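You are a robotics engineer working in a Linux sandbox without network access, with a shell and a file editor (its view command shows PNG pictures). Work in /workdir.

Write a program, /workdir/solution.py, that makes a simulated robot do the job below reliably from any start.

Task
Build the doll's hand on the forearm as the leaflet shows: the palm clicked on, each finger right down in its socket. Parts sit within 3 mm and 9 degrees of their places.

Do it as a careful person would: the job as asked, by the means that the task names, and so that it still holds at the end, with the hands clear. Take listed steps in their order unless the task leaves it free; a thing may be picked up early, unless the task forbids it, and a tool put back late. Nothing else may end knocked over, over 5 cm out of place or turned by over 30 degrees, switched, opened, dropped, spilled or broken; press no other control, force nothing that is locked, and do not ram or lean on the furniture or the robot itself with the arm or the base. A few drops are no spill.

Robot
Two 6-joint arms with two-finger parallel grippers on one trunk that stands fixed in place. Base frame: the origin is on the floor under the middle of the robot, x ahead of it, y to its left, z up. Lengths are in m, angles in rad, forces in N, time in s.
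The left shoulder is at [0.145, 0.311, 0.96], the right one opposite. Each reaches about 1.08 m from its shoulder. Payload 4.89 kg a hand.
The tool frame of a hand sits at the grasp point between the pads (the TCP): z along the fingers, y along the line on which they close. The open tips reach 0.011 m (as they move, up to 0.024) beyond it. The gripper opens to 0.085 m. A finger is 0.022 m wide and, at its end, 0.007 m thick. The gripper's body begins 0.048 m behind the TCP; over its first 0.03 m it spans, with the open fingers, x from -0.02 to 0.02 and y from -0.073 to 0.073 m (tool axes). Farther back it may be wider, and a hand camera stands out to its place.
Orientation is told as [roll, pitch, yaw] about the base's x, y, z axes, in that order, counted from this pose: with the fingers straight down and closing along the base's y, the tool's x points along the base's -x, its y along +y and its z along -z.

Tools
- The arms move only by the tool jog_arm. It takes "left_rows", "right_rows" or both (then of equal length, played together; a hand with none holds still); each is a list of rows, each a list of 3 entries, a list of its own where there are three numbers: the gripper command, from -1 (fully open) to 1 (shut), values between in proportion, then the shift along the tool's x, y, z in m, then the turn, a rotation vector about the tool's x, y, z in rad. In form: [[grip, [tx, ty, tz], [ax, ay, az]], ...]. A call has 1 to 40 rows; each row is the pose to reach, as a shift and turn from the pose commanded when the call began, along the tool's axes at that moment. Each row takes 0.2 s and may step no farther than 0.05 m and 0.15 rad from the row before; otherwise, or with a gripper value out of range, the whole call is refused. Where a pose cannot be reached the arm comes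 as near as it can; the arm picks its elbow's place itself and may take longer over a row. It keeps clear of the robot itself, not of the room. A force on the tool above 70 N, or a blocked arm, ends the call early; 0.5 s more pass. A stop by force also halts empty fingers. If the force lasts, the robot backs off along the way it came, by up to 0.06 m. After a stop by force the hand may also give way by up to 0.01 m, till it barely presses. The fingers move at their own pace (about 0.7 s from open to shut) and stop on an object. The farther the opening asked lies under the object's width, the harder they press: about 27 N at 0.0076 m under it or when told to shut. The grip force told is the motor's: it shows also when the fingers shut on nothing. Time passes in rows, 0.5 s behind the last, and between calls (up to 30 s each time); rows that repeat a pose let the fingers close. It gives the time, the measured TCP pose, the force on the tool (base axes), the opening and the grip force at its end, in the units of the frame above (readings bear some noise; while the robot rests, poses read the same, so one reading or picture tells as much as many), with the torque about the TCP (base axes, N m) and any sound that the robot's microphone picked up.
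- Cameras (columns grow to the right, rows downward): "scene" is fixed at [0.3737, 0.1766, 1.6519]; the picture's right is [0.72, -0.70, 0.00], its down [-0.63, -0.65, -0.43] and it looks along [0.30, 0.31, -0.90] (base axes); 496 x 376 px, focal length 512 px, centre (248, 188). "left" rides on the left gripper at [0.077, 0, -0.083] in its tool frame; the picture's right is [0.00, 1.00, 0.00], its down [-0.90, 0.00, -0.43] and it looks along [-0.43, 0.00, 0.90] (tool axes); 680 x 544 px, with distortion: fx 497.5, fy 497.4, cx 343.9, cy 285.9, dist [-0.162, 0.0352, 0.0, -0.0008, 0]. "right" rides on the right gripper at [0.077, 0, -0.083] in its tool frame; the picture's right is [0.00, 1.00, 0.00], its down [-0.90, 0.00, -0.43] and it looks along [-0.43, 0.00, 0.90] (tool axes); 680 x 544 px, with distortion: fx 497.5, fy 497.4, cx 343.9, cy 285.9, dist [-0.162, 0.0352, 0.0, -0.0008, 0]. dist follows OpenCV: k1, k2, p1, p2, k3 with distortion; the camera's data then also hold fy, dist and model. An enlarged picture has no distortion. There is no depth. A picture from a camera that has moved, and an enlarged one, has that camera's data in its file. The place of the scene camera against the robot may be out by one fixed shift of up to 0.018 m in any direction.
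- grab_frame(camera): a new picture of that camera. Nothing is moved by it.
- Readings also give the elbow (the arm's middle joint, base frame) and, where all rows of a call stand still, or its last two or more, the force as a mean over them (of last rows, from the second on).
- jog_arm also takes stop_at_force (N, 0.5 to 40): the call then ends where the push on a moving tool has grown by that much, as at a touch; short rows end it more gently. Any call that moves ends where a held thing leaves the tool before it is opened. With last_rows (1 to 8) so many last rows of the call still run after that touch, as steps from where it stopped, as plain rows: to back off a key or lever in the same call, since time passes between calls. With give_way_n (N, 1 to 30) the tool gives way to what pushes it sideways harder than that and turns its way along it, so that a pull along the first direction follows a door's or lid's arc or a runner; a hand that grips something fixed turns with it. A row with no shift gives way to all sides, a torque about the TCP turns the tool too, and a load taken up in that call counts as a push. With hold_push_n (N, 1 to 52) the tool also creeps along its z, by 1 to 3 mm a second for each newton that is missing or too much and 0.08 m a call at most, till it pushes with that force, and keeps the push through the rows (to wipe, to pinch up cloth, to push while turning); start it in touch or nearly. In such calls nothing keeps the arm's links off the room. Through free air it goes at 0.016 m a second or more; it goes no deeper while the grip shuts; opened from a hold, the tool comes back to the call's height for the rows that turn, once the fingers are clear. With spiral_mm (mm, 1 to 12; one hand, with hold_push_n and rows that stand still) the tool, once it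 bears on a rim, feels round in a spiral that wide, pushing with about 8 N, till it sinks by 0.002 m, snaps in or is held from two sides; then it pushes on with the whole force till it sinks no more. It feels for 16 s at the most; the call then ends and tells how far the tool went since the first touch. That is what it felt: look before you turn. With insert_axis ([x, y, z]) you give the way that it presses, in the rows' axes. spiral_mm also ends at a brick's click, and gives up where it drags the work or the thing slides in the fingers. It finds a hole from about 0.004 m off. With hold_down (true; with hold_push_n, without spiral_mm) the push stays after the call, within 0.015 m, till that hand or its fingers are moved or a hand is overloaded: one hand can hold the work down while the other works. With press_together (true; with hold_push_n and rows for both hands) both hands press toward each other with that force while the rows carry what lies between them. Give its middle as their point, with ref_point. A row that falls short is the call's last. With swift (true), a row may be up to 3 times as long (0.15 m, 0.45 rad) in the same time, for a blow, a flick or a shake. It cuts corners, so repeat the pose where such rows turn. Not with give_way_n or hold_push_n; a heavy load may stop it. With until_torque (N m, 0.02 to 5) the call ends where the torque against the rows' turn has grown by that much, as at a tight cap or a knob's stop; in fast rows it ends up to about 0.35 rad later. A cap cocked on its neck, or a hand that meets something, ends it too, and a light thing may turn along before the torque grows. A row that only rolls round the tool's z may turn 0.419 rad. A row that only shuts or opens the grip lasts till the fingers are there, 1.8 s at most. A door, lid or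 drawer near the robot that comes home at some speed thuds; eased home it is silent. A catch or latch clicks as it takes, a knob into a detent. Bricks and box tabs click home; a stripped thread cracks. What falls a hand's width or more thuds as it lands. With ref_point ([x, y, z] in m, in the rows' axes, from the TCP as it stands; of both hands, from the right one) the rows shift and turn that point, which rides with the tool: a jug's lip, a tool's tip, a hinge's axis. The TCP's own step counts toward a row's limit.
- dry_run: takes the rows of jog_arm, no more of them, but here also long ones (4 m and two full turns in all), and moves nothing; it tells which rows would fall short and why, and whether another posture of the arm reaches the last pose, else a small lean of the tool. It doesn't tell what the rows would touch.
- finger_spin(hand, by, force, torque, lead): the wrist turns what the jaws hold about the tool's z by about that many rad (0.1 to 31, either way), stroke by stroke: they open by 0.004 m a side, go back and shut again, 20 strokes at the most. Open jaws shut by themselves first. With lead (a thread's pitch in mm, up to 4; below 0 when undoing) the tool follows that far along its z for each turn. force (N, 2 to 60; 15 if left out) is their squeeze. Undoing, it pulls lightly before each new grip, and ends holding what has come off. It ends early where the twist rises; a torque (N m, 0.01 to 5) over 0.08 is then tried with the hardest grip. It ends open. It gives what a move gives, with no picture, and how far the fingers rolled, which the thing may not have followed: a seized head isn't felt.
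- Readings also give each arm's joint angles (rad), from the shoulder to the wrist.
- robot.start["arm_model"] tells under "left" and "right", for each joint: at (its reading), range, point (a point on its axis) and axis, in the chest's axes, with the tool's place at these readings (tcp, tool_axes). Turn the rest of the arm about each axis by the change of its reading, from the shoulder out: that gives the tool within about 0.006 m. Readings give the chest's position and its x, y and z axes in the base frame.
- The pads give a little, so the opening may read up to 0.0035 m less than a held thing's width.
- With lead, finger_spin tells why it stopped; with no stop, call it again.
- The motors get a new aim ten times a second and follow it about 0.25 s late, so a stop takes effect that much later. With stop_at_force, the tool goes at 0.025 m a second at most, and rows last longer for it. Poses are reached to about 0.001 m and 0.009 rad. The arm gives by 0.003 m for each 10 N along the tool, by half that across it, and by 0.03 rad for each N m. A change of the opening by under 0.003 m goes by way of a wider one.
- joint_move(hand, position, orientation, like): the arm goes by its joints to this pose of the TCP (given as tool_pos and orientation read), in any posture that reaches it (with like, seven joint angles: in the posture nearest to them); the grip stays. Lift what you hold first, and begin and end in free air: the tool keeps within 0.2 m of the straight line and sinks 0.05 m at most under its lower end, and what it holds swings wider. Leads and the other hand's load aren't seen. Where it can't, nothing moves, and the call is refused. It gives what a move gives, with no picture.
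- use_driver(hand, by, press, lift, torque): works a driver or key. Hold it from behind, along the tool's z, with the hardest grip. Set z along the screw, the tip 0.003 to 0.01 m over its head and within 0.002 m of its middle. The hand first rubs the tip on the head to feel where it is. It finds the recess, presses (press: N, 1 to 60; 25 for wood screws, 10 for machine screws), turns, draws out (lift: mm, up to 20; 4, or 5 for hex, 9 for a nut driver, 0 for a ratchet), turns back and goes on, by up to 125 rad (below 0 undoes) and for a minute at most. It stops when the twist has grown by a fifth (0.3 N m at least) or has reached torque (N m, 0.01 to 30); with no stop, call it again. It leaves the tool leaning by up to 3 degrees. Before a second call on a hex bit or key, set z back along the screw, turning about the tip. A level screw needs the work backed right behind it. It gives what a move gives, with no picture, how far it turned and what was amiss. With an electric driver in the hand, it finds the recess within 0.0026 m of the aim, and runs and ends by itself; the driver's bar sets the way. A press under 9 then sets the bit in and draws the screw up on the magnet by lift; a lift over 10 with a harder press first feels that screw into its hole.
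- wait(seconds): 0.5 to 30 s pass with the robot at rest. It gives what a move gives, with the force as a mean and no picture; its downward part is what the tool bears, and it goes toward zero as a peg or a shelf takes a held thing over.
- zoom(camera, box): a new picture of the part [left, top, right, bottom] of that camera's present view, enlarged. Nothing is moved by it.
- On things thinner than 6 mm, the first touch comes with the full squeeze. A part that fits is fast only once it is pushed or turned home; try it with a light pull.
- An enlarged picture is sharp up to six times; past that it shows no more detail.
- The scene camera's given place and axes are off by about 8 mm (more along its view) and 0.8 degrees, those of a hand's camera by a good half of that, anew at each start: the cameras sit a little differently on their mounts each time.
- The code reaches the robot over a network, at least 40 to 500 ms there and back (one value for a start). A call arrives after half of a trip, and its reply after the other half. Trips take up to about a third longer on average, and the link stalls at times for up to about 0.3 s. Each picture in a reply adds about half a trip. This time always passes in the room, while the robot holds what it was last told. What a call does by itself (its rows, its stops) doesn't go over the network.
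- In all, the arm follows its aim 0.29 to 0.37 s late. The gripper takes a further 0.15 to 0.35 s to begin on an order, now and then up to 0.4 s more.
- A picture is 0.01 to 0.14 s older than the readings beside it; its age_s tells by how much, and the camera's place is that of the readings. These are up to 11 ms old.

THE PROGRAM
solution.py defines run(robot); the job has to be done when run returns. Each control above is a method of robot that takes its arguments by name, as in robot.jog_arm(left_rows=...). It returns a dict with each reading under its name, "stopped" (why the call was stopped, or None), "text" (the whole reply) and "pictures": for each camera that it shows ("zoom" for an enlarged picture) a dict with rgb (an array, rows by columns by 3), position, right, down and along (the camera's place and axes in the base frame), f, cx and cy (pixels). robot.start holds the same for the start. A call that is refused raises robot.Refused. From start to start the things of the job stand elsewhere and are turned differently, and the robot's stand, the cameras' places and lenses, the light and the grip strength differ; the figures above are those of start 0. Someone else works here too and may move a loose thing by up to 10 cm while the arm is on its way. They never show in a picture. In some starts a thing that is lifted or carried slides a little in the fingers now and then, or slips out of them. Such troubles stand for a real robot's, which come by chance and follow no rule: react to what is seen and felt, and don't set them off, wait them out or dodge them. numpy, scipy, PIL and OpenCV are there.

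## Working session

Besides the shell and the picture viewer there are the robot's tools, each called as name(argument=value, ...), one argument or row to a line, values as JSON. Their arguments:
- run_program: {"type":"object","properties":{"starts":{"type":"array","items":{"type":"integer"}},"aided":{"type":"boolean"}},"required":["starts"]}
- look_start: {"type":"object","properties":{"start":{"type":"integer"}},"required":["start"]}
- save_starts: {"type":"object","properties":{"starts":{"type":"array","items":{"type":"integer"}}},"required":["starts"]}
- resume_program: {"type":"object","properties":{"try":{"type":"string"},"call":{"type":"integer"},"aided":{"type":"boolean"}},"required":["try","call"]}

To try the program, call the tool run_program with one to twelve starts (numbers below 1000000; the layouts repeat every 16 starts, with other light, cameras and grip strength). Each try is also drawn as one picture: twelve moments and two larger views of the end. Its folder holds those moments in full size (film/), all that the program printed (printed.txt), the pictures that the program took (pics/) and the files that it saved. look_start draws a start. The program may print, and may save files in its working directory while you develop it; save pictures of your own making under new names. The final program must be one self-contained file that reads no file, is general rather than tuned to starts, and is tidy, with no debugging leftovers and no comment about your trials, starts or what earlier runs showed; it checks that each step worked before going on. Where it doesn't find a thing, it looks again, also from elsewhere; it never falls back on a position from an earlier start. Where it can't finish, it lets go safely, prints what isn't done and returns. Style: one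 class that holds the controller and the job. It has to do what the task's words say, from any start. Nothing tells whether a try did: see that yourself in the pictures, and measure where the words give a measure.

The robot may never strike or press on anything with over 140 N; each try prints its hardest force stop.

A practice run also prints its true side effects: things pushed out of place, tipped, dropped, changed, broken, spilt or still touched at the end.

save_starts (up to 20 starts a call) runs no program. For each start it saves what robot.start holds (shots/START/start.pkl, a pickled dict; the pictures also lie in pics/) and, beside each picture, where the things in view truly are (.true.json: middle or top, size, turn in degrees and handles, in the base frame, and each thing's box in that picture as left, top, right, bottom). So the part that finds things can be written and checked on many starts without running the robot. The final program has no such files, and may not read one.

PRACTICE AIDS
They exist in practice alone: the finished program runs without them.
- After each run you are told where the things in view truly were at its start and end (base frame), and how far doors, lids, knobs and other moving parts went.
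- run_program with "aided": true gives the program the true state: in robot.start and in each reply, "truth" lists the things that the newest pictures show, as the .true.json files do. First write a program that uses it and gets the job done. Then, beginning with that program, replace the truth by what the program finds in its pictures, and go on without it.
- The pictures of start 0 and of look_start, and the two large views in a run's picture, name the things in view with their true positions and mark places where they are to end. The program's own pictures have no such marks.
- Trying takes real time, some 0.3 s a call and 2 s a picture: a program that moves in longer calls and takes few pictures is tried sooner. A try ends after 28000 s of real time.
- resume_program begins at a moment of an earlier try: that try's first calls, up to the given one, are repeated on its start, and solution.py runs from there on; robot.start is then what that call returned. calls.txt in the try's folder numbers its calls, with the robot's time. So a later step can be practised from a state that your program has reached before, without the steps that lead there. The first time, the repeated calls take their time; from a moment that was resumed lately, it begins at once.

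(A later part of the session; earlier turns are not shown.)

```bash
cd /workdir; sed -n 800,1220p dev/core.py
```

```text
    def follow_stand(self):
        """Finds the stand again after it was moved."""
        before = self.stand.pose
        for place in self.places(before[:3, 3], 0.12, 0.13):
            self.fly(self.view(place + [0.04, 0, 0.05], 0.36))
            picture = self.snap(place + [0, 0, 0.05], 1.4)
            guesses = [shift(*(spot - before[:3, 3])[:2], 0) @ before @ turn(0, 0, angle * DEG) for angle in (0, 25, -25, 50, -50)
                       for spot in self.spots(picture, self.stand, self.bench + self.stand.middle[2])]
            if self.track_stand([picture], 8, guesses):
                return
        raise Setback('the stand is nowhere to be seen')

    def take_stock(self, pictures, without=None):
        """Brings the places of the loose things up to date, the plainest first so that none is taken for another."""
        known = [without] if without and without.pose is not None else []
        pictures = [self.on_bench(picture) for picture in self.behind_parts(pictures)]
        for item in (*self.fingers, self.board, self.rack, self.cuff, self.palm, self.tang, self.ring):
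            slab = item.colour == 'board'
            if not item.done and item is not without:
                bodies = [apply(other.pose, p.points) for other in known + slab * [self.stand] for p in other.shape
                          if slab or p.colour != 'board']
                views = [self.hide(picture, bodies) for picture in pictures]
                if item.pose is not None and np.mean([self.shows(p, apply(item.pose, item.skin)) for p in views]) > 0.6:
                    slack = (5, 5, 0.1, 0.1, 0.1, 3) if slab else (5, 5, len(views) ** 2, 2, 2, 5)
                    quality, pose = self.refit(item, views, slack)
                    item.pose = pose if quality > 0.8 * GOOD_FIT and self.worth_a_look(item, apply(pose, item.middle)) else None
                if item.pose is None:
                    item.pose = self.detect(item, views)
                if item.pose is not None:
                    known.append(item)
            if item in self.fingers and item.pose is not None and item.pose[2, 2] > 0.99 and item.pose[2, 3] < self.bench + 0.02:
                self.rack.last_seen = item.pose[:3, 3]

    def inspect(self, part, point):
        """Takes a close look at a place from two sides and tells whether the part is there."""
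        pictures = self.look_twice(point, 0.28, 2.5, part)
        part.pose = self.detect(part, [self.on_bench(picture) for picture in pictures], near=point)
        self.take_stock(pictures, without=part)
        if part.pose is None:
            part.false_leads.append(point)
            return False
        if part is not self.palm:
            part.pose = self.settled(part, part.pose)
        part.last_seen = apply(part.pose, part.middle)
        return True

    def locate(self, part):
        """Finds a part: where it was last seen, else on sweeps of the bench from several sides."""
        if part.pose is not None and self.inspect(part, apply(part.pose, part.middle)):
            return
        likely = part.last_seen
        if likely is None:
            likely = apply(self.stand.pose, [-0.12 if part.kind == 'finger' else 0.14, 0.04, 0])
        for lean, yaw, least in ((0.35, 0, 0.4), (0, 0, 0.3), (0.35, -1.3, 0.2), (0.35, 1.3, 0.2)):
            for place in self.places(likely, 0.17, 0.4):
                self.fly(self.view(place, 0.38, lean, yaw))
                picture = self.snap(place, 1.4)
                self.take_stock([picture])
                for _ in range(4):
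                    if part.pose is None:
                        part.pose = self.detect(part, self.behind_parts([self.on_bench(picture)]), least=least)
                    if part.pose is None:
                        break
                    if self.inspect(part, apply(part.pose, part.middle)):
                        return
            part.false_leads = []
        raise GiveUp(f'the {part.name} is nowhere to be seen')

    # Planning

    def crowding(self, tool, grip, obstacles, way):
        """The cost of little room around the gripper, on its way to a tool pose and when it leaves along a way."""
        room = self.leeway + 4 * (apply(tool, grip.corners)[:, 2].min() - self.bench)
        back, out = tool @ shift(0, 0, -0.04), shift(*way / 2) @ tool
        for pose in (tool, shift(*way) @ tool, *(shift(0, 0, up) @ low for up in (0, 0.035, 0.07, 0.1, 0.13) for low in (out, back))):
            if room < MM:
                return np.inf
            x, y, z = pose[:3, :3].T @ obstacles.T - (pose[:3, 3] @ pose[:3, :3])[:, None]
            near = (z < 0.03) & (np.abs(y) < 0.085) & (np.abs(x) < np.where(z > -0.07, 0.03, 0.115))
            points = np.array([x[near], np.abs(y[near]), z[near]])
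            low, high = grip.boxes[:, 0, :, None] - points, points - grip.boxes[:, 1, :, None]
            high[:, 2] = 4 * high[:, 2] + self.leeway
            room = np.maximum(low, high).max(1).min(initial=room)
        return 8 * ramp(room, 6 * MM, 0) ** 2 if room >= MM else np.inf

    def cheapest(self, poses, extra, grip, obstacles, limit):
        """Of several poses of a part, the one that is easiest to reach with a grip: (cost, pose), or (limit, None)."""
        tools = [pose @ grip.pose for pose in poses]
        costs = [self.effort(tool) for tool in tools]
        best = limit, None
        for i in np.argsort(costs):
            if costs[i] < best[0]:
                cost = costs[i] + extra(tools[i]) + 0.2 * self.effort(self.overhead(tools[i], self.bench + 0.26))
                if cost < best[0]:
                    best = min(best, (cost + self.crowding(tools[i], grip, obstacles, self.way_out(poses[i])), poses[i]), key=first)
        return best

    def way_out(self, pose):
        return 0.04 * (pose[:3, 2] if pose[2, 2] > 0.3 else np.array([0, 0, 1]))

    def plan(self, part):
        """The cheapest grasp that takes a part and seats it, else lays it down better: grip, start, goal, whether it seats."""
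        obstacles = np.vstack(self.clouds(part))
        starts = [part.pose @ spin for spin in part.turns]
        if part.kind == 'hoop' and part.pose[2, 2] < 0.5:
            starts += [start @ shift(*2 * part.middle) @ DOWN for start in starts]
        seats = [self.seat(part) @ spin for spin in part.turns]

        def tried(tool):
            return sum(6 * ramp(norm(tool - failed), 0.8, 0) for failed in self.failed_grasps)

        def askew(tool):
            return 0 if part is self.cuff else 1.5 * (1 - tool[:2, 0] @ self.stand.pose[:2, 0])

        for self.leeway in (2 * MM, 7 * MM):
            usable = sorted(part.grips, key=lambda grip: grip.cost)
            for goals in [seats] + [self.resting_places(part, lies) for lies in part.lies]:
                least, best, tested, usable = np.inf, None, usable, []
                for grip in takewhile(lambda grip: grip.cost < least, tested):
                    take, start = self.cheapest(starts, tried, grip, obstacles, least - grip.cost)
                    if start is not None:
                        usable.append(grip)
                        put, goal = self.cheapest(goals, askew, grip, obstacles, least - grip.cost - take)
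                        if goal is not None:
                            least = grip.cost + take + put
                            best = SimpleNamespace(grip=grip, start=start, goal=goal, direct=goals is seats,
                                                   awkward=take > 2.5 or self.leeway > 2 * MM)
                if best:
                    return best
        return None

    def resting_places(self, part, lies):
        """Poses on free spots for a part that must be set down and taken anew; a finger points toward the robot."""
        spots = [np.r_[apply(part.pose, part.middle)[:2], self.bench]]
        for slab, places in ((self.board, (-45, -15, 15, 45)), (self.rack, (-30, 0, 30))):
            if slab.pose is not None:
                spots += [apply(slab.pose, slab.middle + [0, y * MM, 0]) for y in places]
        obstacles = np.vstack(self.clouds(part))
        free = [spot for spot in spots if norm((obstacles[obstacles[:, 2] > spot[2] + 3 * MM] - spot)[:, :2], axis=1).min() > 0.035]
        rests = [spin @ lie for lie in lies for spin in spins(12)]
        if part.kind == 'finger':
            rests = [rest for rest in rests if rest[:2, 2] @ (self.shoulder - self.stand.pose[:3, 3])[:2] > 0]
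        bodies = [apply(rest, part.skin) for rest in rests]
        return [shift(*spot - np.r_[body[:, :2].mean(0), body[:, 2].min()]) @ rest for spot in free for rest, body in zip(rests, bodies)]

    # Handling a part

    def offset(self, part, pose):
        """Height over its seat, distance from the seat's axis and angle of a part at a pose."""
        error = inv(self.seat(part)) @ pose
        slant = norm(rotvec(error)) if part is self.palm else np.arccos(min(abs(error[2, 2]), 1))
        point = part.middle if part.kind == 'hoop' else np.array([0, 0, PEG * MM / 2])
        miss = apply(error, point) - point
        return miss[2], norm(miss[:2]), slant

    def sits(self, part):
        height, aside, slant = self.offset(part, part.pose)
        return (part.pressed or part.kind == 'hoop') and height < 2.8 * MM and aside < 2.5 * MM and slant < 11 * DEG

    def started(self, part):
        """Whether a part is so far in or on its seat that a push will bring it home."""
        if part.pose is None:
            return False
        height, aside, slant = self.offset(part, part.pose)
        return -4 * MM < height < part.entry - 2 * MM and aside < 3 * MM and slant < 11 * DEG

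    def grasp(self, part, grip, start):
        """Checks the part's place from close by, goes down on it gently and shuts the gripper."""
        self.failed_grasps.append(start @ grip.pose)
        self.set_opening(grip.opening, 1)
        self.fly(start @ grip.pose @ shift(0, 0, -0.04))
        middle = apply(part.pose, part.middle)
        quality, pose = self.refit(part, [self.on_bench(self.snap(middle, 3))], (1.5, 1.5, 0.2, 0.2, 0.2, 2))
        if quality > 0.3 and norm(apply(pose, part.middle) - middle) < 4 * MM:
            start, part.pose = pose @ inv(part.pose) @ start, pose
        elif self.clear_sight(self.tool, middle, part) > 0.5:
            raise Setback(f'the {part.name} is not where it was')
        tool = start @ grip.pose
        self.creep(tool @ shift(0, 0, -0.03))
        self.creep(tool)
        self.set_opening(0, 4)
        if not -4 < self.opening - grip.width < 2.5:
            self.let_go(grip)
            raise Setback(f'the gripper missed the {part.name}')
        miss = (inv(self.tool) @ tool)[:3, 3] * [1, 0, 1]
        part.pressed = False
        self.held = SimpleNamespace(part=part, grip=grip, pose=shift(*miss) @ inv(grip.pose), taken=start)

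    def let_go(self, grip):
        if self.held:
            self.held.part.pose, self.held.part.last_seen = self.tool @ self.held.pose, self.tool[:3, 3]
            self.held = None
        self.set_opening(grip.opening)
        path = [self.aim @ shift(0, 0, -back * MM) for back in (12, 25, 40, 52, 58)]
        self.jog(path + path[-1:])
        self.grip = -1.0

    def lift(self):
        way = self.way_out(self.held.taken)
        self.move(shift(*0.5 * way) @ self.aim, 0.004)

    def track_held(self, picture):
        """Refits the held part, which may have slid between the pads."""
        part, pose = self.held.part, self.tool @ self.held.pose
        axes = self.tool @ shift(0, 0, 0.017)
        quality, pose = max((self.fit([picture], part.shape, pose, (0.05, 0.3, 4, 0.5, 2, 0.5) if part is self.palm else (0.05, 0.3, 4, 0.2, 0.2, 0.2), axes, (3, 2, 1.2, 0.8, 0.8),
                                      axes @ shift(0, 0, slid * MM) @ inv(axes) @ pose) for slid in (0, 4, 8)),
                            key=first)
        if quality > 0.3:
            self.held.pose = inv(self.tool) @ pose

    def holding_at(self, goal, height):
        """The tool pose that has the held part at a height over a goal."""
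        return goal @ shift(0, 0, height) @ inv(self.held.pose)

    def look_over_stand(self, goal):
        """From above, checks where the stand is and how the part lies in the hand."""
        for _ in range(3):
            (heading, _, _, roll), _ = self.posture(self.stand.pose @ self.holding_at(goal, 0))
            top = apply(self.stand.pose, [0, 0, 0.1])
            self.fly(self.view(top + apply(turn(0, 0, heading + roll), [0.05, 0, 0]), 0.2, 0.42, roll))
            picture = self.snap((top + apply(self.tool @ self.held.pose, self.held.part.middle)) / 2, 1.7)
            self.track_held(picture)
            if self.track_stand([picture]):
                return
            self.follow_stand()
        raise Setback('the stand is not to be seen past the held part')

    def push_home(self, goal):
        """Presses the held part toward its seat, giving way sideways. Tells whether it got there."""
        part = self.held.part
        self.sounds = ''
        for feel in ({'give_way_n': 1}, {'spiral_mm': 2.5}):
            self.jog([self.aim] * (40 if part.kind == 'hoop' else 28), hold_push_n=part.push,
                     insert_axis=(-self.held.pose[:3, 2]).tolist(), **feel)
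            height = (inv(self.stand.pose @ goal) @ self.tool @ self.held.pose)[2, 3]
            if 'snap' in self.sounds if part is self.palm else height < (2 if part.kind == 'finger' else 8) * MM:
                part.pressed = True
                break
        else:
            part.pressed = height < 2 * MM
        return part.pressed

    def insert(self, goal):
        """Brings the held part over its seat, looks at both once more and puts it in."""
        part = self.held.part
        self.look_over_stand(goal)
        self.fly(self.holding_at(self.stand.pose @ goal, part.entry + 0.045))
        for attempt in range(3):
            self.creep(self.holding_at(self.stand.pose @ goal, part.entry + 7 * MM))
            picture = self.snap(apply(self.tool @ self.held.pose, part.middle / 2), 2.2)
            self.track_held(picture)
            in_view = self.shows(picture, apply(self.stand.pose @ goal, [(0, y, 0) for y in (-0.012, 0.012)])).any()
            if not self.track_stand([picture], 2) and (in_view or attempt):
                self.look_over_stand(goal)
                self.fly(self.holding_at(self.stand.pose @ goal, part.entry + 0.045))
            self.creep(self.holding_at(self.stand.pose @ goal, part.entry + 3 * MM))
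            if self.push_home(goal):
                return
        self.move(self.holding_at(self.stand.pose @ goal, part.entry + 0.03), 0.015)
        raise Setback(f'the {part.name} does not go in')

    def set_down(self, goal):
        part = self.held.part
        self.fly(self.holding_at(goal, 0.03))
        self.track_held(self.snap(apply(self.tool @ self.held.pose, part.middle), 2.2))
        self.creep(self.holding_at(goal, 0.015))
        self.move(self.holding_at(goal, -2 * MM), 0.003, stop_at_force=4)
        self.let_go(self.held.grip)

    @staticmethod
    def gap(item, points):
        """How far the nearest of some points is from the footprint of the stand or the rack."""
        outside = np.abs(apply(inv(item.pose), points)[:, :2]) - item.skin.max(0)[:2]
        return norm(np.maximum(outside, 0), axis=1).min()

    def slide(self, item, part):
        """Slides the stand or the rack away from a part, to 4 cm from its place. Tells whether that could be done."""
        known = [other for other in (self.stand, self.board, self.tang, self.rack, *self.parts) if other.pose is not None and not other.done]
        riders = [other for other in known if self.gap(item, [apply(other.pose, other.middle)]) == 0]
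        fixed = np.vstack([apply(other.pose, other.skin) for other in known if other not in riders])
        body = apply(part.pose, part.skin)

        def room(way):
            return 2 * self.gap(item, body - way) + self.gap(item, [body.mean(0) - way])

        ways = [0.04 * spin[:3, 0] - item.slid for spin in spins(24)]
        ways = [way for way in ways if self.gap(item, fixed - way) > min(MM, self.gap(item, fixed)) and room(way) > room(0) + 0.025]
        if not ways or part in riders:
            return False
        way = max(ways, key=room)
        obstacles = np.vstack([apply(item.pose, item.skin * [0.87, 0.87, 1]), *self.clouds(item), fixed - way / 2, fixed - way])
        tools = [(item.pose @ grip.pose, grip) for grip in item.grips]
        cost, tool, grip = min(((grip.cost + self.effort(tool) + self.effort(shift(*way) @ tool)
                                 + self.crowding(tool, grip, obstacles, -0.08 * tool[:3, 2]), tool, grip)
                                for tool, grip in tools), key=first)
        if cost == np.inf:
            return False
        self.set_opening(grip.opening, 1)
        self.fly(tool @ shift(0, 0, -0.04))
        self.creep(tool @ shift(0, 0, -0.015))
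        self.creep(tool)
        self.set_opening(0, 4)
        if abs(self.opening - grip.width) < 4:
            self.move(shift(*way + [0, 0, MM]) @ tool, 0.004, rest=2, stop_at_force=25)
            way = (self.tool - tool)[:3, 3] * [1, 1, 0]
            item.slid = item.slid + way
            for rider in riders:
                rider.pose = shift(*way) @ rider.pose
        self.let_go(grip)
        self.follow_stand()
        return True

    def make_room(self, part):
        """Moves what is closest to a part that is hard to take where it lies. Tells whether anything was moved."""
        body = apply(part.pose, part.skin)
        near = [(self.gap(item, body) / wanted, item) for item, wanted in ((self.stand, 0.05), (self.rack, 0.025)) if item.pose is not None]
        return any(self.slide(item, part) for share, item in sorted(near, key=first) if share < 1)

    def check(self, latest):
        """Looks at the hand from its flat side and marks which parts sit where they belong."""
        for _ in range(3):
            yaw = self.front_yaw()
            centre = apply(self.stand.pose, [0.008, 0, 0.125 if self.palm.done else 0.09])
            self.fly(self.view(centre, 0.26, 0.85, yaw if abs(yaw) < 1.8 else wrap(yaw + np.pi)))
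            picture = self.snap(centre, 2.2)
            if self.track_stand([self.hide(picture, [apply(self.seat(latest), latest.skin)])]):
                break
            self.follow_stand()
        else:
            raise Setback('the stand is hard to make out')
        for part in self.parts:
            if part is latest or part.done and part not in (self.cuff, self.palm):
                seat = self.seat(part)
                pictures = self.behind_parts([picture], part, self.palm, self.cuff)
                problem = pictures, [p for p in part.shape if p.kind != 'hole'], seat, (0.7, 0.7, 5, 4, 4, 2), seat @ shift(0, 0, 6 * MM)
                quality, pose = max((self.fit(*problem, np.geomspace(4, part.coarseness, 5), seat @ shift(0, 0, height * MM))
                                     for height in (0, 6, 12)), key=first)
                part.pose = pose if quality > 0.33 else None
                part.done = part.pose is not None and self.sits(part)

    def build(self, part):
        """One try at a part, from wherever it is."""
        if part.pressed or self.started(part) or part.pose is None and part.last_seen is not None:
            self.check(part)
        if not (part.done or part.colour == 'plain' and self.started(part)):
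            self.locate(part)
            part.done = self.sits(part)
        if part.done:
            return
        plan = self.plan(part)
        if (plan is None or plan.awkward) and self.make_room(part):
            return
        if plan is None:
            raise Setback(f'there is no room to take the {part.name}')
        grip, start, goal, direct = plan.grip, plan.start, plan.goal, plan.direct
        self.grasp(part, grip, start)
        if direct and self.started(part):
            self.push_home(inv(self.stand.pose) @ shift(*(self.seat(part) - start)[:3, 3]) @ start)
        else:
            self.lift()
            if not direct:
                return self.set_down(goal)
            self.insert(inv(self.stand.pose) @ goal)
        self.let_go(grip)
        self.check(part)

    def recover(self):
        """After a setback: puts back what is held and makes sure of the stand."""
        if self.held:
            self.set_down(self.held.taken)
        self.follow_stand()

    def get_bearings(self):
        self.find_stand()
        self.calibrate()
        self.find_front()

    def attempt(self, step, *arguments):
        try:
            step(*arguments)
            return True
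        except (Setback, self.robot.Refused) as trouble:
            print(f'Setback: {trouble}')
            return False

    def build_hand(self):
        self.park_right_arm()
        if not any(self.attempt(self.get_bearings) for _ in range(4)):
            raise GiveUp('the stand could not be made out')
        tries = {part.name: 0 for part in self.parts}
        while part := next((part for part in self.parts if not part.done), None):
            tries[part.name] += 1
            if tries[part.name] > 11:
                raise GiveUp(f'the {part.name} could not be put in place')
            if tries[part.name] % 4 == 0 and part.pose is not None:
                part.false_leads, part.pose = [apply(part.pose, part.middle)], None
            if not self.attempt(self.build, part):
                any(self.attempt(self.recover) for _ in range(2))
            elif part.done:
                self.failed_grasps = []

    def run(self):
        try:
            self.build_hand()
            print('The hand is built.')
        except GiveUp as trouble:
            print(f'Stopped: {trouble}. Not done:', ', '.join(part.name for part in self.parts if not part.done))
        if self.held:
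            self.attempt(self.let_go, self.held.grip)
        self.attempt(self.move, shift(0, 0, 0.03) @ self.aloft(self.aim))


def run(robot):
    HandBuilder(robot).run()
```

```bash
cd /workdir; cat dev/tail.py; echo ------; cat dev/x_drop.py; echo ------; cat dev/mk.sh; echo -----; cat dev/show.sh; echo -----; cat dev/ed.py; echo ----; cat dev/k.py
```

```text
# ---------------------------------------------------------------- development only
import base64, sys, time, pickle, traceback, builtins
np.set_printoptions(suppress=True, precision=1, linewidth=200)
OUT = None
HOOKS = {}
MAXCALLS = 520
RESUME = None
MAIN = lambda B: B.run()


def dbg(*a):
    print(*a, file=OUT, flush=True)


class Spy:
    def __init__(s, robot):
        s.robot, s.start, s.Refused, s.n, s.T, s.t, s.log, s.B = robot, robot.start, robot.Refused, 0, {}, 0, [], None
        s.note(robot.start)
        s.states = {}

    def note(s, r):
        s.t = r.get('t', s.t)
        for t in r.get('truth') or []:
            s.T[t['name']] = dict(t, at=s.t)

    def __getattr__(s, name):
        def call(**kw):
            if s.n >= MAXCALLS:
                raise RuntimeError('call budget')
            s.states[s.n] = s.B.state()
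            try:
                r = getattr(s.robot, name)(**kw)
            except s.Refused as e:
                dbg('      REFUSED', name, e)
                raise
            s.n += 1
            s.note(r)
            B = s.B
            chain = '/'.join(f.name for f in traceback.extract_stack()[:-1] if hasattr(HandBuilder, f.name) and f.name not in ('run', 'build_hand', 'attempt', 'snap', 'jog'))
            if r.get('pictures') and name in ('zoom', 'grab_frame'):
                p = dict(next(iter(r['pictures'].values())))
                p['jpg'] = cv2.imencode('.jpg', p.pop('rgb')[..., ::-1], [cv2.IMWRITE_JPEG_QUALITY, 93, cv2.IMWRITE_JPEG_SAMPLING_FACTOR, cv2.IMWRITE_JPEG_SAMPLING_FACTOR_444])[1]
                s.log.append(dict(n=s.n, tag=chain, pic=p, tool=B.tool.copy(), op=B.opening / 1e3, T={k: dict(v) for k, v in s.T.items()}, t=s.t, before=B.state(), part=B.now))
                dbg(f'    #{s.n} t={s.t:.0f} PIC[{len(s.log) - 1}] {chain}')
            elif name == 'jog_arm' and 'left_rows' in kw:
                row = kw['left_rows'][-1]
                goal = B.aim @ shift(*row[1]) @ turn(*row[2])
                tool = shift(*r['left_tool_pos'])
                tool[:3, :3] = Rotation.from_euler('xyz', r['left_orientation']).as_matrix() @ DOWN[:3, :3]
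                e = inv(goal) @ tool
                opt = {k: v for k, v in kw.items() if k not in ('left_rows', 'insert_axis')}
                dbg(f'    #{s.n} t={s.t:.0f} {chain.split("/", 1)[-1]} x{len(kw["left_rows"])} at', tool[:3, 3] * 1e3, 'rpy', np.degrees(r['left_orientation']).round(), 'err', e[:3, 3] * 1e3, (rotvec(e) * 1e3).round(),
                    'F', r['left_force'], 'op', r['left_opening'], opt or '', r['stopped'] or '', r.get('heard') or '')
                if 'hold_push_n' in kw or norm(e[:3, 3]) > 0.01 and not opt:
                    dbg('       TEXT', r['text'].split('left_tool_pos')[0][:400].replace('\n', ' | '), r['left_joint angles'])
            else:
                dbg(f'    #{s.n} t={s.t:.0f} {name}', r.get('stopped') or '')
            return r
        return call


class Dev(HandBuilder):
    now = ''

    def items(s):
        return (s.stand, s.board, s.tang, s.rack, *s.parts)

    def state(s):
        return dict(mount=s.mount.copy(), tint=s.tint, bench=s.bench, items={i.name: (None if i.pose is None else i.pose.copy(), i.done) for i in s.items()}, pressed=[i.name for i in s.items() if i.pressed],
                    held=s.held and (s.held.part.name, s.held.pose.copy(), s.held.grip, s.held.taken), grip=s.grip, aim=s.aim.copy(), last_seen={i.name: i.last_seen for i in s.items()})

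    def restore(s, S, reply):
        s.read(reply)
        s.mount, s.tint, s.bench, s.aim, s.grip = S['mount'], S['tint'], S['bench'], s.tool, S.get('grip', 1)
        for i in s.items():
            i.pose, i.done = S['items'].get(i.name, (None, False))
            i.last_seen = S.get('last_seen', {}).get(i.name)
            i.pressed = i.done or i.name in S.get("pressed", ())
        if S['held']:
            part = next(p for p in s.parts if p.name == S['held'][0])
            s.held = SimpleNamespace(part=part, pose=S['held'][1], grip=S['held'][2] if len(S['held']) > 2 else part.grips[0], taken=S['held'][3] if len(S['held']) > 2 else part.pose)
        s.park_right_arm = s.get_bearings = lambda: None

    def truth(s, item):
        key = {'red finger': 'thumb', 'board': 'parts board', 'rack': 'finger rack'}.get(item.name, item.name.split()[0])
        return next((t for k, t in s.robot.T.items() if key in k), None)

    def err(s, item, pose):
        t = s.truth(item)
        if pose is None:
            return 'None'
        c = apply(pose, [0.0037 * (item.name == 'palm'), 0, (t['size'][2] / 2 if t else 0)])
        mine = 'tilt %.0f yaw %.0f' % (np.arccos(np.clip(pose[2, 2], -1, 1)) / DEG, np.arctan2(pose[1, 0], pose[0, 0]) / DEG)
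        return f"{(c - t['centre']) * 1e3} {mine} (true {t['tilt']} {t['yaw']:.0f} age {s.robot.t - t['at']:.0f})" if t else f'{c * 1e3} {mine}'

    def build(s, part):
        s.now = part.name
        dbg('=====', part.name)
        super().build(part)

    def attempt(s, step, *a):
        try:
            step(*a)
            return True
        except (Setback, s.robot.Refused) as e:
            dbg('  SETBACK', e)
            print(f'#{s.robot.n} setback: {e}')
            return False

    def fit(s, *a, **k):
        s.q, pose = super().fit(*a, **k)
        s.qs = getattr(s, 'qs', [])[-8:] + [round(s.q, 2)]
        return s.q, pose


def after(name, say):
    def method(s, *a, **k):
        t0 = time.process_time()
        r = getattr(HandBuilder, name)(s, *a, **k)
        try:
            dbg(f'  {name} [{time.process_time() - t0:.1f}s]', say(s, r, *a, **k))
        except Exception as e:
            dbg('  ', name, 'say failed', repr(e))
        if s.robot.log:
            s.robot.log[-1]['after'] = s.state()
        if name in HOOKS:
            HOOKS[name](s, r, *a)
        return r
    if hasattr(HandBuilder, name):
        setattr(Dev, name, method)


after('find_stand', lambda s, r: (s.err(s.stand, s.stand.pose), s.tint))
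after('calibrate', lambda s, r: f'{s.err(s.stand, s.stand.pose)} mount {s.mount[:3, 3] * 1e3} {rotvec(s.mount) * 1e3} q {s.qs[-5:]}')
after('find_front', lambda s, r: s.err(s.stand, s.stand.pose))
after('follow_stand', lambda s, r: s.err(s.stand, s.stand.pose))
after('track_stand', lambda s, r, *a: f'{r} q {s.q:.2f} {s.err(s.stand, s.stand.pose)}')
after('track_held', lambda s, r, *a: f'q {s.qs[-3:]} in hand {s.held.pose[:3, 3] * 1e3} moved {(s.held.pose @ s.held.grip.pose)[:3, 3] * 1e3} {rotvec(s.held.pose @ s.held.grip.pose) / DEG} vs truth {s.err(s.held.part, s.tool @ s.held.pose)}')
after('take_stock', lambda s, r, *a, **k: '\n' + '\n'.join(f'        {i.name}: {s.err(i, i.pose)}' for i in s.items()[1:] if not i.done and i.pose is not None))
after('inspect', lambda s, r, part, *a: f'{part.name} {s.err(part, part.pose)}')
after('plan', lambda s, r, part: r and f'direct {r.direct} awk {r.awkward} leeway {s.leeway} cost {r.grip.cost:.1f} opening {r.grip.opening} in part {r.grip.pose[:3, 3] * 1e3} z {r.grip.pose[:3, 2].round(2).tolist()} take {s.posture(r.start @ r.grip.pose)[0] / DEG} put {s.posture(r.goal @ r.grip.pose)[0] / DEG}')
after('make_room', lambda s, r, *a: f'slid {s.stand.slid * 1e3} {s.rack.slid * 1e3}')
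after('grasp', lambda s, r, part, *a: f'op {s.opening:.1f} {s.err(part, s.tool @ s.held.pose)}')
after('push_home', lambda s, r, goal: f'{r} at {(inv(s.stand.pose @ goal) @ s.tool @ s.held.pose)[:3, 3] * 1e3} {s.sounds}')
after('check', lambda s, r, *a: '\n' + '\n'.join(f'        {p.name}: done {p.done} offset {np.array(s.offset(p, p.pose)) / [MM, MM, DEG]} {s.err(p, p.pose)}' for p in s.parts if p.pose is not None and (p.done or p is a[0])) + f' q {s.qs}')


def run(robot):
    global OUT
    OUT = open('dbg.txt', 'w')
    spy = Spy(robot)
    if RESUME:
        spy.start, S, spy.n = pickle.loads(base64.b64decode(RESUME))
        spy.start['pictures']['left']['rgb'] = np.zeros((544, 680, 3), np.uint8)
    B = spy.B = Dev(spy)
    try:
        if RESUME:
            B.restore(S, robot.start if 'left_tool_pos' in robot.start else robot.wait(seconds=0.5))
        MAIN(B)
    except Exception:
        dbg(traceback.format_exc())
        print(traceback.format_exc()[-200:])
    print(f'calls {spy.n} pictures {len(spy.log)} t {spy.t:.0f} cpu {time.process_time():.0f}')
    pickle.dump(spy.log, open('log.pkl', 'wb'))
    start = {k: v for k, v in spy.start.items() if k not in ('pictures', 'truth')}
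    start['pictures'] = {'left': {k: v for k, v in spy.start['pictures']['left'].items() if k != 'rgb'}}
    pickle.dump((start, spy.states), open('states.pkl', 'wb'))
------


DROPS = {'cuff', 'palm', 'pink finger', 'red finger', 'green finger', 'yellow finger', 'purple finger', 'ring'}
MAXCALLS = 1000


def drop_lift(s):
    HandBuilder.lift(s)
    part = s.held.part
    if part.name in DROPS and not RESUME_DONE(s, part):
        DROPS.discard(part.name)
        rng = np.random.default_rng(int(abs(s.robot.start['left_tool_pos'][0]) * 1e5 + s.robot.start['pictures']['left']['f'] * 100) + s.robot.n)
        top = apply(s.stand.pose, [0, 0, 0.1])
        roll = s.posture(s.aim)[0][3]
        heading = s.posture(s.stand.pose @ DOWN)[0][0]
        target = s.view(top + apply(turn(0, 0, heading + 0.8), [0.05, 0, 0]), 0.2, 0.42, 0.8)
        here = s.aloft(s.aim)
        s.move(here)
        pose = s.aloft(next(s.between(here, target, [rng.uniform(0.3, 1)])))
        s.move(pose)
        s.grip, s.held = 1 - 2 * (s.held.grip.width + 10) / 85, None
        s.jog([s.aim] * 4)
        s.grip, part.pose, part.last_seen = -1.0, None, s.tool[:3, 3]
        raise Setback(f'DROP the {part.name}')


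RESUME_DONE = lambda s, part: False
Dev.lift = drop_lift


def drop_attempt(s, step, *a):
    try:
        step(*a)
        return True
    except (Setback, s.robot.Refused) as e:
        dbg('  SETBACK', e)
        s.notes.append(' '.join(w for w in str(e).split() if w not in ('the', 'is', 'finger', 'there') and w not in s.now.split())[:22])
        return False


Dev.attempt = drop_attempt


def MAIN(B):
    B.notes = []
    B.park_right_arm()
    B.get_bearings()
    for part in list(B.parts):
        if part.done or part is B.ring and not B.fingers[3].done:
            continue
        B.notes, n0 = [], B.robot.n
        try:
            for k in range(8):
                if not B.attempt(B.build, part):
                    any(B.attempt(B.recover) for _ in range(2))
                elif part.done:
                    B.failed_grasps = []
                    break
                else:
                    B.notes.append('.')
        except GiveUp as e:
            B.notes.append('LOST')
        t = B.truth(part)
        print(f"{part.name.split()[0]} #{n0} {'ok' if part.done else 'FAIL %s t%d' % ([round(c * 1e3) for c in t['centre']], t['tilt'])}", '|'.join(n for n in B.notes if n != 'DROP'), end='; ')
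        if not part.done:
            B.failed_grasps = []
            if part is B.palm:
                break
            B.parts.remove(part)
            part.pose = None
    print([p.name for p in B.parts if not p.done])
------
#!/bin/bash
# mk.sh [extra files]: solution.py = core + tail + extras
cd /workdir/dev; cat core.py tail.py "$@" > ../solution.py; python3 -m py_compile ../solution.py; rm -rf ../__pycache__
-----
#!/bin/bash
# show.sh run [from] [to]: condensed log
f=$(ls -d /workdir/runs/$1*/dbg.txt | head -1)
awk -v a=${2:-0} -v b=${3:-99999} '{ if (match($0,/^    #[0-9]+/)) n=substr($0,6,RLENGTH-5)+0; if (n>=a && n<=b) print }' $f | grep -vE '^    #.*(fly/move|settle|set_opening x1 )' | grep -E -v "${X:-^XXX}" | cut -c1-${W:-215} | sed 's/build\/build\///; s/build\///'
-----
import sys
class Ed:
    def __init__(s,f='/workdir/dev/core.py'): s.f=f; s.s=open(f).read()
    def __call__(s,a,b):
        assert s.s.count(a)==1,(s.s.count(a),a)
        s.s=s.s.replace(a,b)
    def between(s,a,b,new):
        assert s.s.count(a)==1,(s.s.count(a),a)
        i=s.s.index(a); j=s.s.index(b,i+1); s.s=s.s[:i]+new+s.s[j:]
    def save(s): open(s.f,'w').write(s.s)
----
import sys,time,json,glob,re,pickle; sys.path.insert(0,'/workdir/dev')
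from core import *
from sheet import sheet
np.set_printoptions(suppress=True,precision=2,linewidth=170)
class Fake:
    class Refused(Exception): pass
    def __init__(s,k=0): s.start=pickle.load(open(f'/workdir/shots/{k}/start.pkl','rb'))
_L={}
def load(n):
    if n not in _L:
        d=sorted(glob.glob(f'/workdir/runs/{n}') or glob.glob(f'/workdir/runs/{n}*'))[0]
        _L[n]=pickle.load(open(d+'/log.pkl','rb'))
        fs=sorted(glob.glob(d+'/pics/*_zoom.png'),key=lambda f:int(f.split('/')[-1].split('_')[0])); zs=[e for e in _L[n] if e['pic']['f']>0 and not e['tag'].endswith('find_stand')]
        if len(fs)==len(zs):
            for e,f in zip(zs,fs): e['file']=f
    return _L[n]
def rgb(e):
    p=e['pic']
    if 'png' in p: return cv2.imdecode(p['png'],1)
    if 'rgb' in p: return p['rgb']
    return (cv2.imread(e['file']) if 'file' in e else cv2.imdecode(p['jpg'],1))[...,::-1].copy()
def items(B): return (B.stand,B.board,B.tang,B.rack,*B.parts)
def named(B,name): return next(i for i in items(B) if i.name.startswith(name))
_B={}
def fresh(cls=HandBuilder):
    if cls not in _B: _B[cls]=cls(Fake())
    B=copy(_B[cls]); m={id(i):copy(i) for i in items(B)}
    for k,v in list(vars(B).items()):
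        if id(v) in m: setattr(B,k,m[id(v)])
    B.parts=[m[id(i)] for i in B.parts]; B.fingers=[m[id(i)] for i in B.fingers]; B.failed_grasps=[]
    for i in m.values(): i.false_leads=[]
    return B
def restore(e,when='before',cls=None):
    B=fresh(cls or HandBuilder); S=e.get(when,e['before']); B.mount,B.tint,B.bench=S['mount'],S['tint'],S['bench']; B.tool=B.aim=e['tool']; B.opening=e['op']*1e3
    for i in items(B):
        if i.name in S['items']: i.pose,i.done=S['items'][i.name]
    if S['held']: B.held=SimpleNamespace(part=named(B,S['held'][0]),pose=S['held'][1])
    return B
def pic(B,e):
    d=dict(e['pic']); d['rgb']=rgb(e); p=B.develop(d); p.rgb=d['rgb']; op=e['op']*1e3
    return B.hide(p,[apply(e['tool']@side,list(product(*box.T))) for box in gripper_boxes(op,op)[:3] for side in spins(2)])
def tr(T,item):
    key={'red finger':'thumb','board':'parts board','rack':'finger rack'}.get(item.name,item.name.split()[0])
    return next((t for k,t in T.items() if key in k),None)
def err(T,item,pose):
    t=tr(T,item)
    if pose is None: return 'None'
    if t is None: return '%s'%(pose[:3,3]*1e3)
    c=apply(pose,[0.0037*(item.name=='palm'),0,t['size'][2]/2])
    return '%s tilt %.0f/%d yaw %.0f/%d'%(((c-t['centre'])*1e3).round(1),np.arccos(np.clip(pose[2,2],-1,1))/DEG,t['tilt'],np.arctan2(pose[1,0],pose[0,0])/DEG,t['yaw'])
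def draw(B,p,things,gain=1.3):
    im=np.clip(p.rgb*gain,0,255).astype(np.uint8).copy(); im[p.hidden,2]=160
    for shape,pose in things:
        if pose is None: continue
        for c,P,px,n in B.outline(p,shape,pose):
            for q in px: cv2.circle(im,(int(q[0]*16),int(q[1]*16)),20,(0,255,0) if c not in('green','teal') else (255,0,255),-1,cv2.LINE_AA,4)
    return im
def overlay(e,when='after'):
    B=restore(e,when); p=pic(B,e)
    th=[(i.shape,B.tool@B.held.pose if B.held and B.held.part is i else i.pose) for i in items(B)]
    return draw(B,p,th)
if __name__=='__main__':   # k.py run:idx,idx-idx run:regex ... [cols w]
    S=[]; num=[int(a) for a in sys.argv[1:] if a.isdigit()]
    for a in sys.argv[1:]:
        if ':' not in a: continue
        n,q=a.split(':'); L=load(n)
        if q[0].isdigit():
            for r in q.split(','):
                r=[int(x) for x in r.split('-')]; S+=[(n,i,L[i]) for i in range(r[0],r[-1]+1)]
        else: S+=[(n,i,e) for i,e in enumerate(L) if re.search(q,e['part']+' '+e['tag'])]
    raw='raw' in sys.argv
    sheet([np.clip(rgb(e)*1.3,0,255).astype(np.uint8) if raw else overlay(e) for _,_,e in S[:24]],[f"{n}:{i} {e['part']} {e['tag'].split('/')[-1]}" for n,i,e in S],cols=num[0] if num else 3,w=num[1] if len(num)>1 else 560,flip=True)
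```

```bash
cd /workdir; W=260 dev/show.sh 025_start41 425 476 | tail -60
```

```text
    #442 t=970 PIC[143] recover/follow_stand
  track_stand [0.4s] True q 0.18 [ 0.1 -0.6  1.3] tilt 0 yaw -97 (true 0 -97 age 0)
  follow_stand [0.4s] [ 0.1 -0.6  1.3] tilt 0 yaw -97 (true 0 -97 age 0)
===== red finger
    #444 t=974 PIC[144] check
  track_stand [0.1s] True q 0.74 [ 0.  -0.9  1.3] tilt 0 yaw -97 (true 0 -97 age 0)
  check [0.2s] 
        cuff: done True offset [-0.3 37.8  0.1] [ 7.2 36.2  0. ] tilt 0 yaw -99 (true 0 55 age 0)
        palm: done True offset [ 1.2 37.3  3. ] [ 6.6 36.3  1.6] tilt 1 yaw -100 (true 0 -97 age 0) q [0.23, 0.26, 0.18, 0.18, 0.74, 0.74, 0.07, 0.05, 0.07]
    #446 t=978 PIC[145] locate
  take_stock [0.5s] 
        board: [0.7 0.6 0.5] tilt 0 yaw 81 (true 0 -99 age 0)
        tang: [700. 244. 737.] tilt 1 yaw 81
        rack: [ 1.2 -0.3  0.7] tilt 0 yaw 86 (true 0 -93 age 0)
        red finger: [-0.6 -0.   1.6] tilt 89 yaw -106 (true 90 -101 age 0)
        green finger: [ 1.4 -0.7 -1. ] tilt 0 yaw 2 (true 0 -93 age 0)
        yellow finger: [ 2.  -0.4 -0.8] tilt 1 yaw -10 (true 0 -93 age 0)
        purple finger: [ 1.4  0.3 -1.5] tilt 0 yaw -6 (true 0 -93 age 0)
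        ring: [-1.7 -3.2  8.7] tilt 60 yaw -145 (true 0 -70 age 0)
    #448 t=980 PIC[146] locate/inspect/look_twice
    #450 t=983 PIC[147] locate/inspect/look_twice
  take_stock [0.1s] 
        board: [0.7 0.6 0.5] tilt 0 yaw 81 (true 0 -99 age 0)
        tang: [700. 244. 737.] tilt 1 yaw 81
        rack: [ 0.8 -0.2  0.6] tilt 0 yaw 86 (true 0 -93 age 0)
        red finger: [-0.9  0.1  0.4] tilt 91 yaw -99 (true 90 -101 age 0)
        green finger: [ 1.4 -0.7 -1. ] tilt 0 yaw 2 (true 0 -93 age 0)
        yellow finger: [ 2.  -0.4 -0.8] tilt 1 yaw -10 (true 0 -93 age 0)
        purple finger: [ 0.9  0.2 -0.5] tilt 0 yaw -6 (true 0 -93 age 0)
        ring: [-1.7 -3.2  8.7] tilt 60 yaw -145 (true 0 -70 age 0)
  inspect [0.8s] red finger [-0.9  0.1  0.8] tilt 90 yaw 169 (true 90 -101 age 0)
  plan [3.5s] direct True awk True leeway 0.002 cost 7.8 opening 19.4 in part [21.3  0.  41.3] z [-0.71, 0.0, -0.71] take [ 28.6 -37.5 -26.9 -30.5] put [-10.3 -52.4  30.6 149.6]
  make_room [0.0s] slid [ -9.4 -37.4   0. ] 0.0
    #453 t=999 grasp/fly/creep/move x18 at [623.  471.5 805.1] rpy [  0. -45. -11.] err [ 0.5 -0.3 -0.1] [-3.  3. -1.] F [0.3, -0.1, 0.8] op 0.0194 {'stop_at_force': 6}  
    #454 t=999 PIC[148] grasp
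    #455 t=1001 grasp/creep/move x4 at [628.7 470.6 797.7] rpy [  0. -45. -12.] err [0.  0.  0.7] [0. 6. 1.] F [-0.3, 0.1, 0.3] op 0.0194 {'stop_at_force': 6}  
    #456 t=1004 grasp/creep/move x6 at [647.8 465.9 776.6] rpy [  0. -45. -12.] err [ 1.1 -0.8 -0.5] [0. 6. 1.] F [-0.2, -0.4, 0.1] op 0.0194 {'stop_at_force': 6}  
    #457 t=1006 grasp/set_opening x4 at [647.8 465.9 776.7] rpy [  0. -45. -12.] err [ 0.7 -0.6 -0.4] [0. 5. 1.] F [1.0, -0.4, 1.1] op 0.0096   
  grasp [0.1s] op 9.6 [-3.4  0.4  0.6] tilt 90 yaw -19 (true 89 -99 age 0)
    #458 t=1008 lift/move x7 at [648.8 465.2 796.6] rpy [  0. -45. -12.] err [-0.2 -0.9  0.5] [1. 4. 1.] F [0.7, 0.3, -0.2] op 0.0096   
    #462 t=1021 PIC[149] insert/look_over_stand
  track_held [0.0s] q [0.77, 0.77, 0.27] in hand [-15.2   0.1  45. ] moved [-1.   0.1  0.7] [-0. -0. -0.] vs truth [ 1.5 -0.2  3.1] tilt 44 yaw 160 (true 43 107 age 0)
  track_stand [0.1s] True q 0.76 [-0.6 -0.6  1.3] tilt 0 yaw -97 (true 0 -97 age 0)
    #464 t=1028 insert/fly/creep/move x6 at [617.8 269.2 913. ] rpy [-52.  32. 139.] err [ 1.7 -0.   1.2] [ 2. -2. -6.] F [0.0, 0.3, -0.1] op 0.0096 {'stop_at_force': 6}  
    #465 t=1030 insert/creep/move x7 at [617.4 295.8 884.4] rpy [-52.  32. 139.] err [-1.5 -0.5 -0.8] [-2.  2.  5.] F [0.0, 0.1, 0.8] op 0.0096 {'stop_at_force': 6}  
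    #466 t=1030 PIC[150] insert
  track_held [0.0s] q [0.58, 0.58, 0.28] in hand [-15.1   0.4  45.5] moved [-1.   0.4  1.3] [-0.1  0.  -0. ] vs truth [-0.4 -2.   2.1] tilt 42 yaw 173 (true 42 136 age 0)
  track_stand [0.1s] True q 0.80 [ 0.1 -0.9  1.3] tilt 0 yaw -98 (true 0 -97 age 0)
    #467 t=1032 insert/creep/move x3 at [619.  297.5 881.6] rpy [-52.  32. 139.] err [-0.3  0.3  0. ] [ 2. -3.  2.] F [-0.2, 0.1, -0.4] op 0.0096 {'stop_at_force': 6}  
    #468 t=1039 insert/push_home x28 at [618.8 307.1 870.7] rpy [-54.  33. 136.] err [-11.5   0.5   9.2] [ 4. 46.  3.] F [-2.4, -6.0, 7.0] op 0.0096 {'hold_push_n': 9, 'give_way_n': 1}  
       TEXT t: 1038.6 |  [0.168, 0.668, 0.0, 2.281, 3.915, 2.073, 2.573]
    #469 t=1056 insert/push_home x28 at [617.8 305.3 874.1] rpy [-53.  33. 136.] err [ 2.3 -0.9 -3.1] [-18.  -1.   6.] F [-5.8, -5.4, 3.7] op 0.0096 {'hold_push_n': 9, 'spiral_mm': 2.5}  
       TEXT t: 1055.6 |  [0.166, 0.646, 0.0, 2.288, 3.889, 2.056, 2.571]
  push_home [0.0s] False at [0.6 0.1 6.1] 
    #470 t=1057 insert/creep/move x4 at [619.3 301.9 877.3] rpy [-53.  33. 137.] err [-7.7 -0.1  7. ] [-1. 29. -4.] F [-1.3, -8.1, 4.0] op 0.0096 {'stop_at_force': 6} stopped in row 2 (left hand): the force on the tool changed by as much as was asked; th
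    #471 t=1058 insert/creep/move x1 at [618.7 305.3 875.7] rpy [-53.  33. 136.] err [ 1.4 -1.2 -0.1] [10.  0. -3.] F [0.5, -7.8, 5.5] op 0.0096   
  SETBACK something is in the way
    #475 t=1078 set_down/fly/creep/move x23 at [616.6 475.1 776.3] rpy [  0. -45. -11.] err [ 2.   2.4 -0.7] [-13.   6.  -6.] F [0.3, -0.4, 0.0] op 0.0096 {'stop_at_force': 6}  
    #476 t=1078 PIC[151] recover/set_down
  track_held [0.0s] q [0.58, 0.58, 0.55] in hand [-15.1   0.4  45.1] moved [-1.   0.4  0.8] [-0.1  0.  -0. ] vs truth [-3.2 -0.6  0. ] tilt 90 yaw -56 (true 91 -96 age 0)
```

```bash
cd /workdir/runs; for f in */dbg.txt; do grep -B3 -A2 "spiral_mm" $f | grep -E "push_home|=====" | cut -c1-230 | sed "s|^|${f%/*} |"; done | grep -E "^01[5-9]|^02" | head -70; grep -h "  push_home" 01[789]*/dbg.txt 02*/dbg.txt | awk '{print $3}' | sort | uniq -c
```

```text
018_start9     #65 t=152 build/insert/push_home x28 at [657.5 389.7 883.5] rpy [ 1. -1. 82.] err [ 0.2 -1.3  3.7] [-6.  2. -3.] F [-0.5, -0.2, 17.9] op 0.0165 {'hold_push_n': 18, 'give_way_n': 1}  
018_start9     #66 t=159 build/insert/push_home x28 at [655.4 389.  868.6] rpy [ 0. -1. 82.] err [ 1.1  1.8 14.9] [ 12. -11.   4.] F [2.7, 0.7, 1.4] op 0.0165 {'hold_push_n': 18, 'spiral_mm': 2.5} stopped in row 28 (left hand): it sank and b
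018_start9   push_home [0.0s] True at [ 0.7 -0.1 -0.4] snap
025_start34     #606 t=1630 build/insert/push_home x28 at [664.3 302.4 901.4] rpy [ -14.   55. -151.] err [-10.6  -0.5   8.9] [-3. 36. -8.] F [-0.7, -3.0, 8.8] op 0.0081 {'hold_push_n': 9, 'give_way_n': 1}  
025_start34     #607 t=1648 build/insert/push_home x28 at [662.  304.1 901.2] rpy [ -13.   55. -149.] err [-0.8 -2.7 -0.2] [ 15.  -7. -22.] F [1.4, -7.6, 5.8] op 0.0083 {'hold_push_n': 9, 'spiral_mm': 2.5}  
025_start34   push_home [0.0s] False at [ 0.5 -3.2  2.5] 
025_start41     #468 t=1039 build/insert/push_home x28 at [618.8 307.1 870.7] rpy [-54.  33. 136.] err [-11.5   0.5   9.2] [ 4. 46.  3.] F [-2.4, -6.0, 7.0] op 0.0096 {'hold_push_n': 9, 'give_way_n': 1}  
025_start41     #469 t=1056 build/insert/push_home x28 at [617.8 305.3 874.1] rpy [-53.  33. 136.] err [ 2.3 -0.9 -3.1] [-18.  -1.   6.] F [-5.8, -5.4, 3.7] op 0.0096 {'hold_push_n': 9, 'spiral_mm': 2.5}  
025_start41   push_home [0.0s] False at [0.6 0.1 6.1] 
      2 False
    174 True
```

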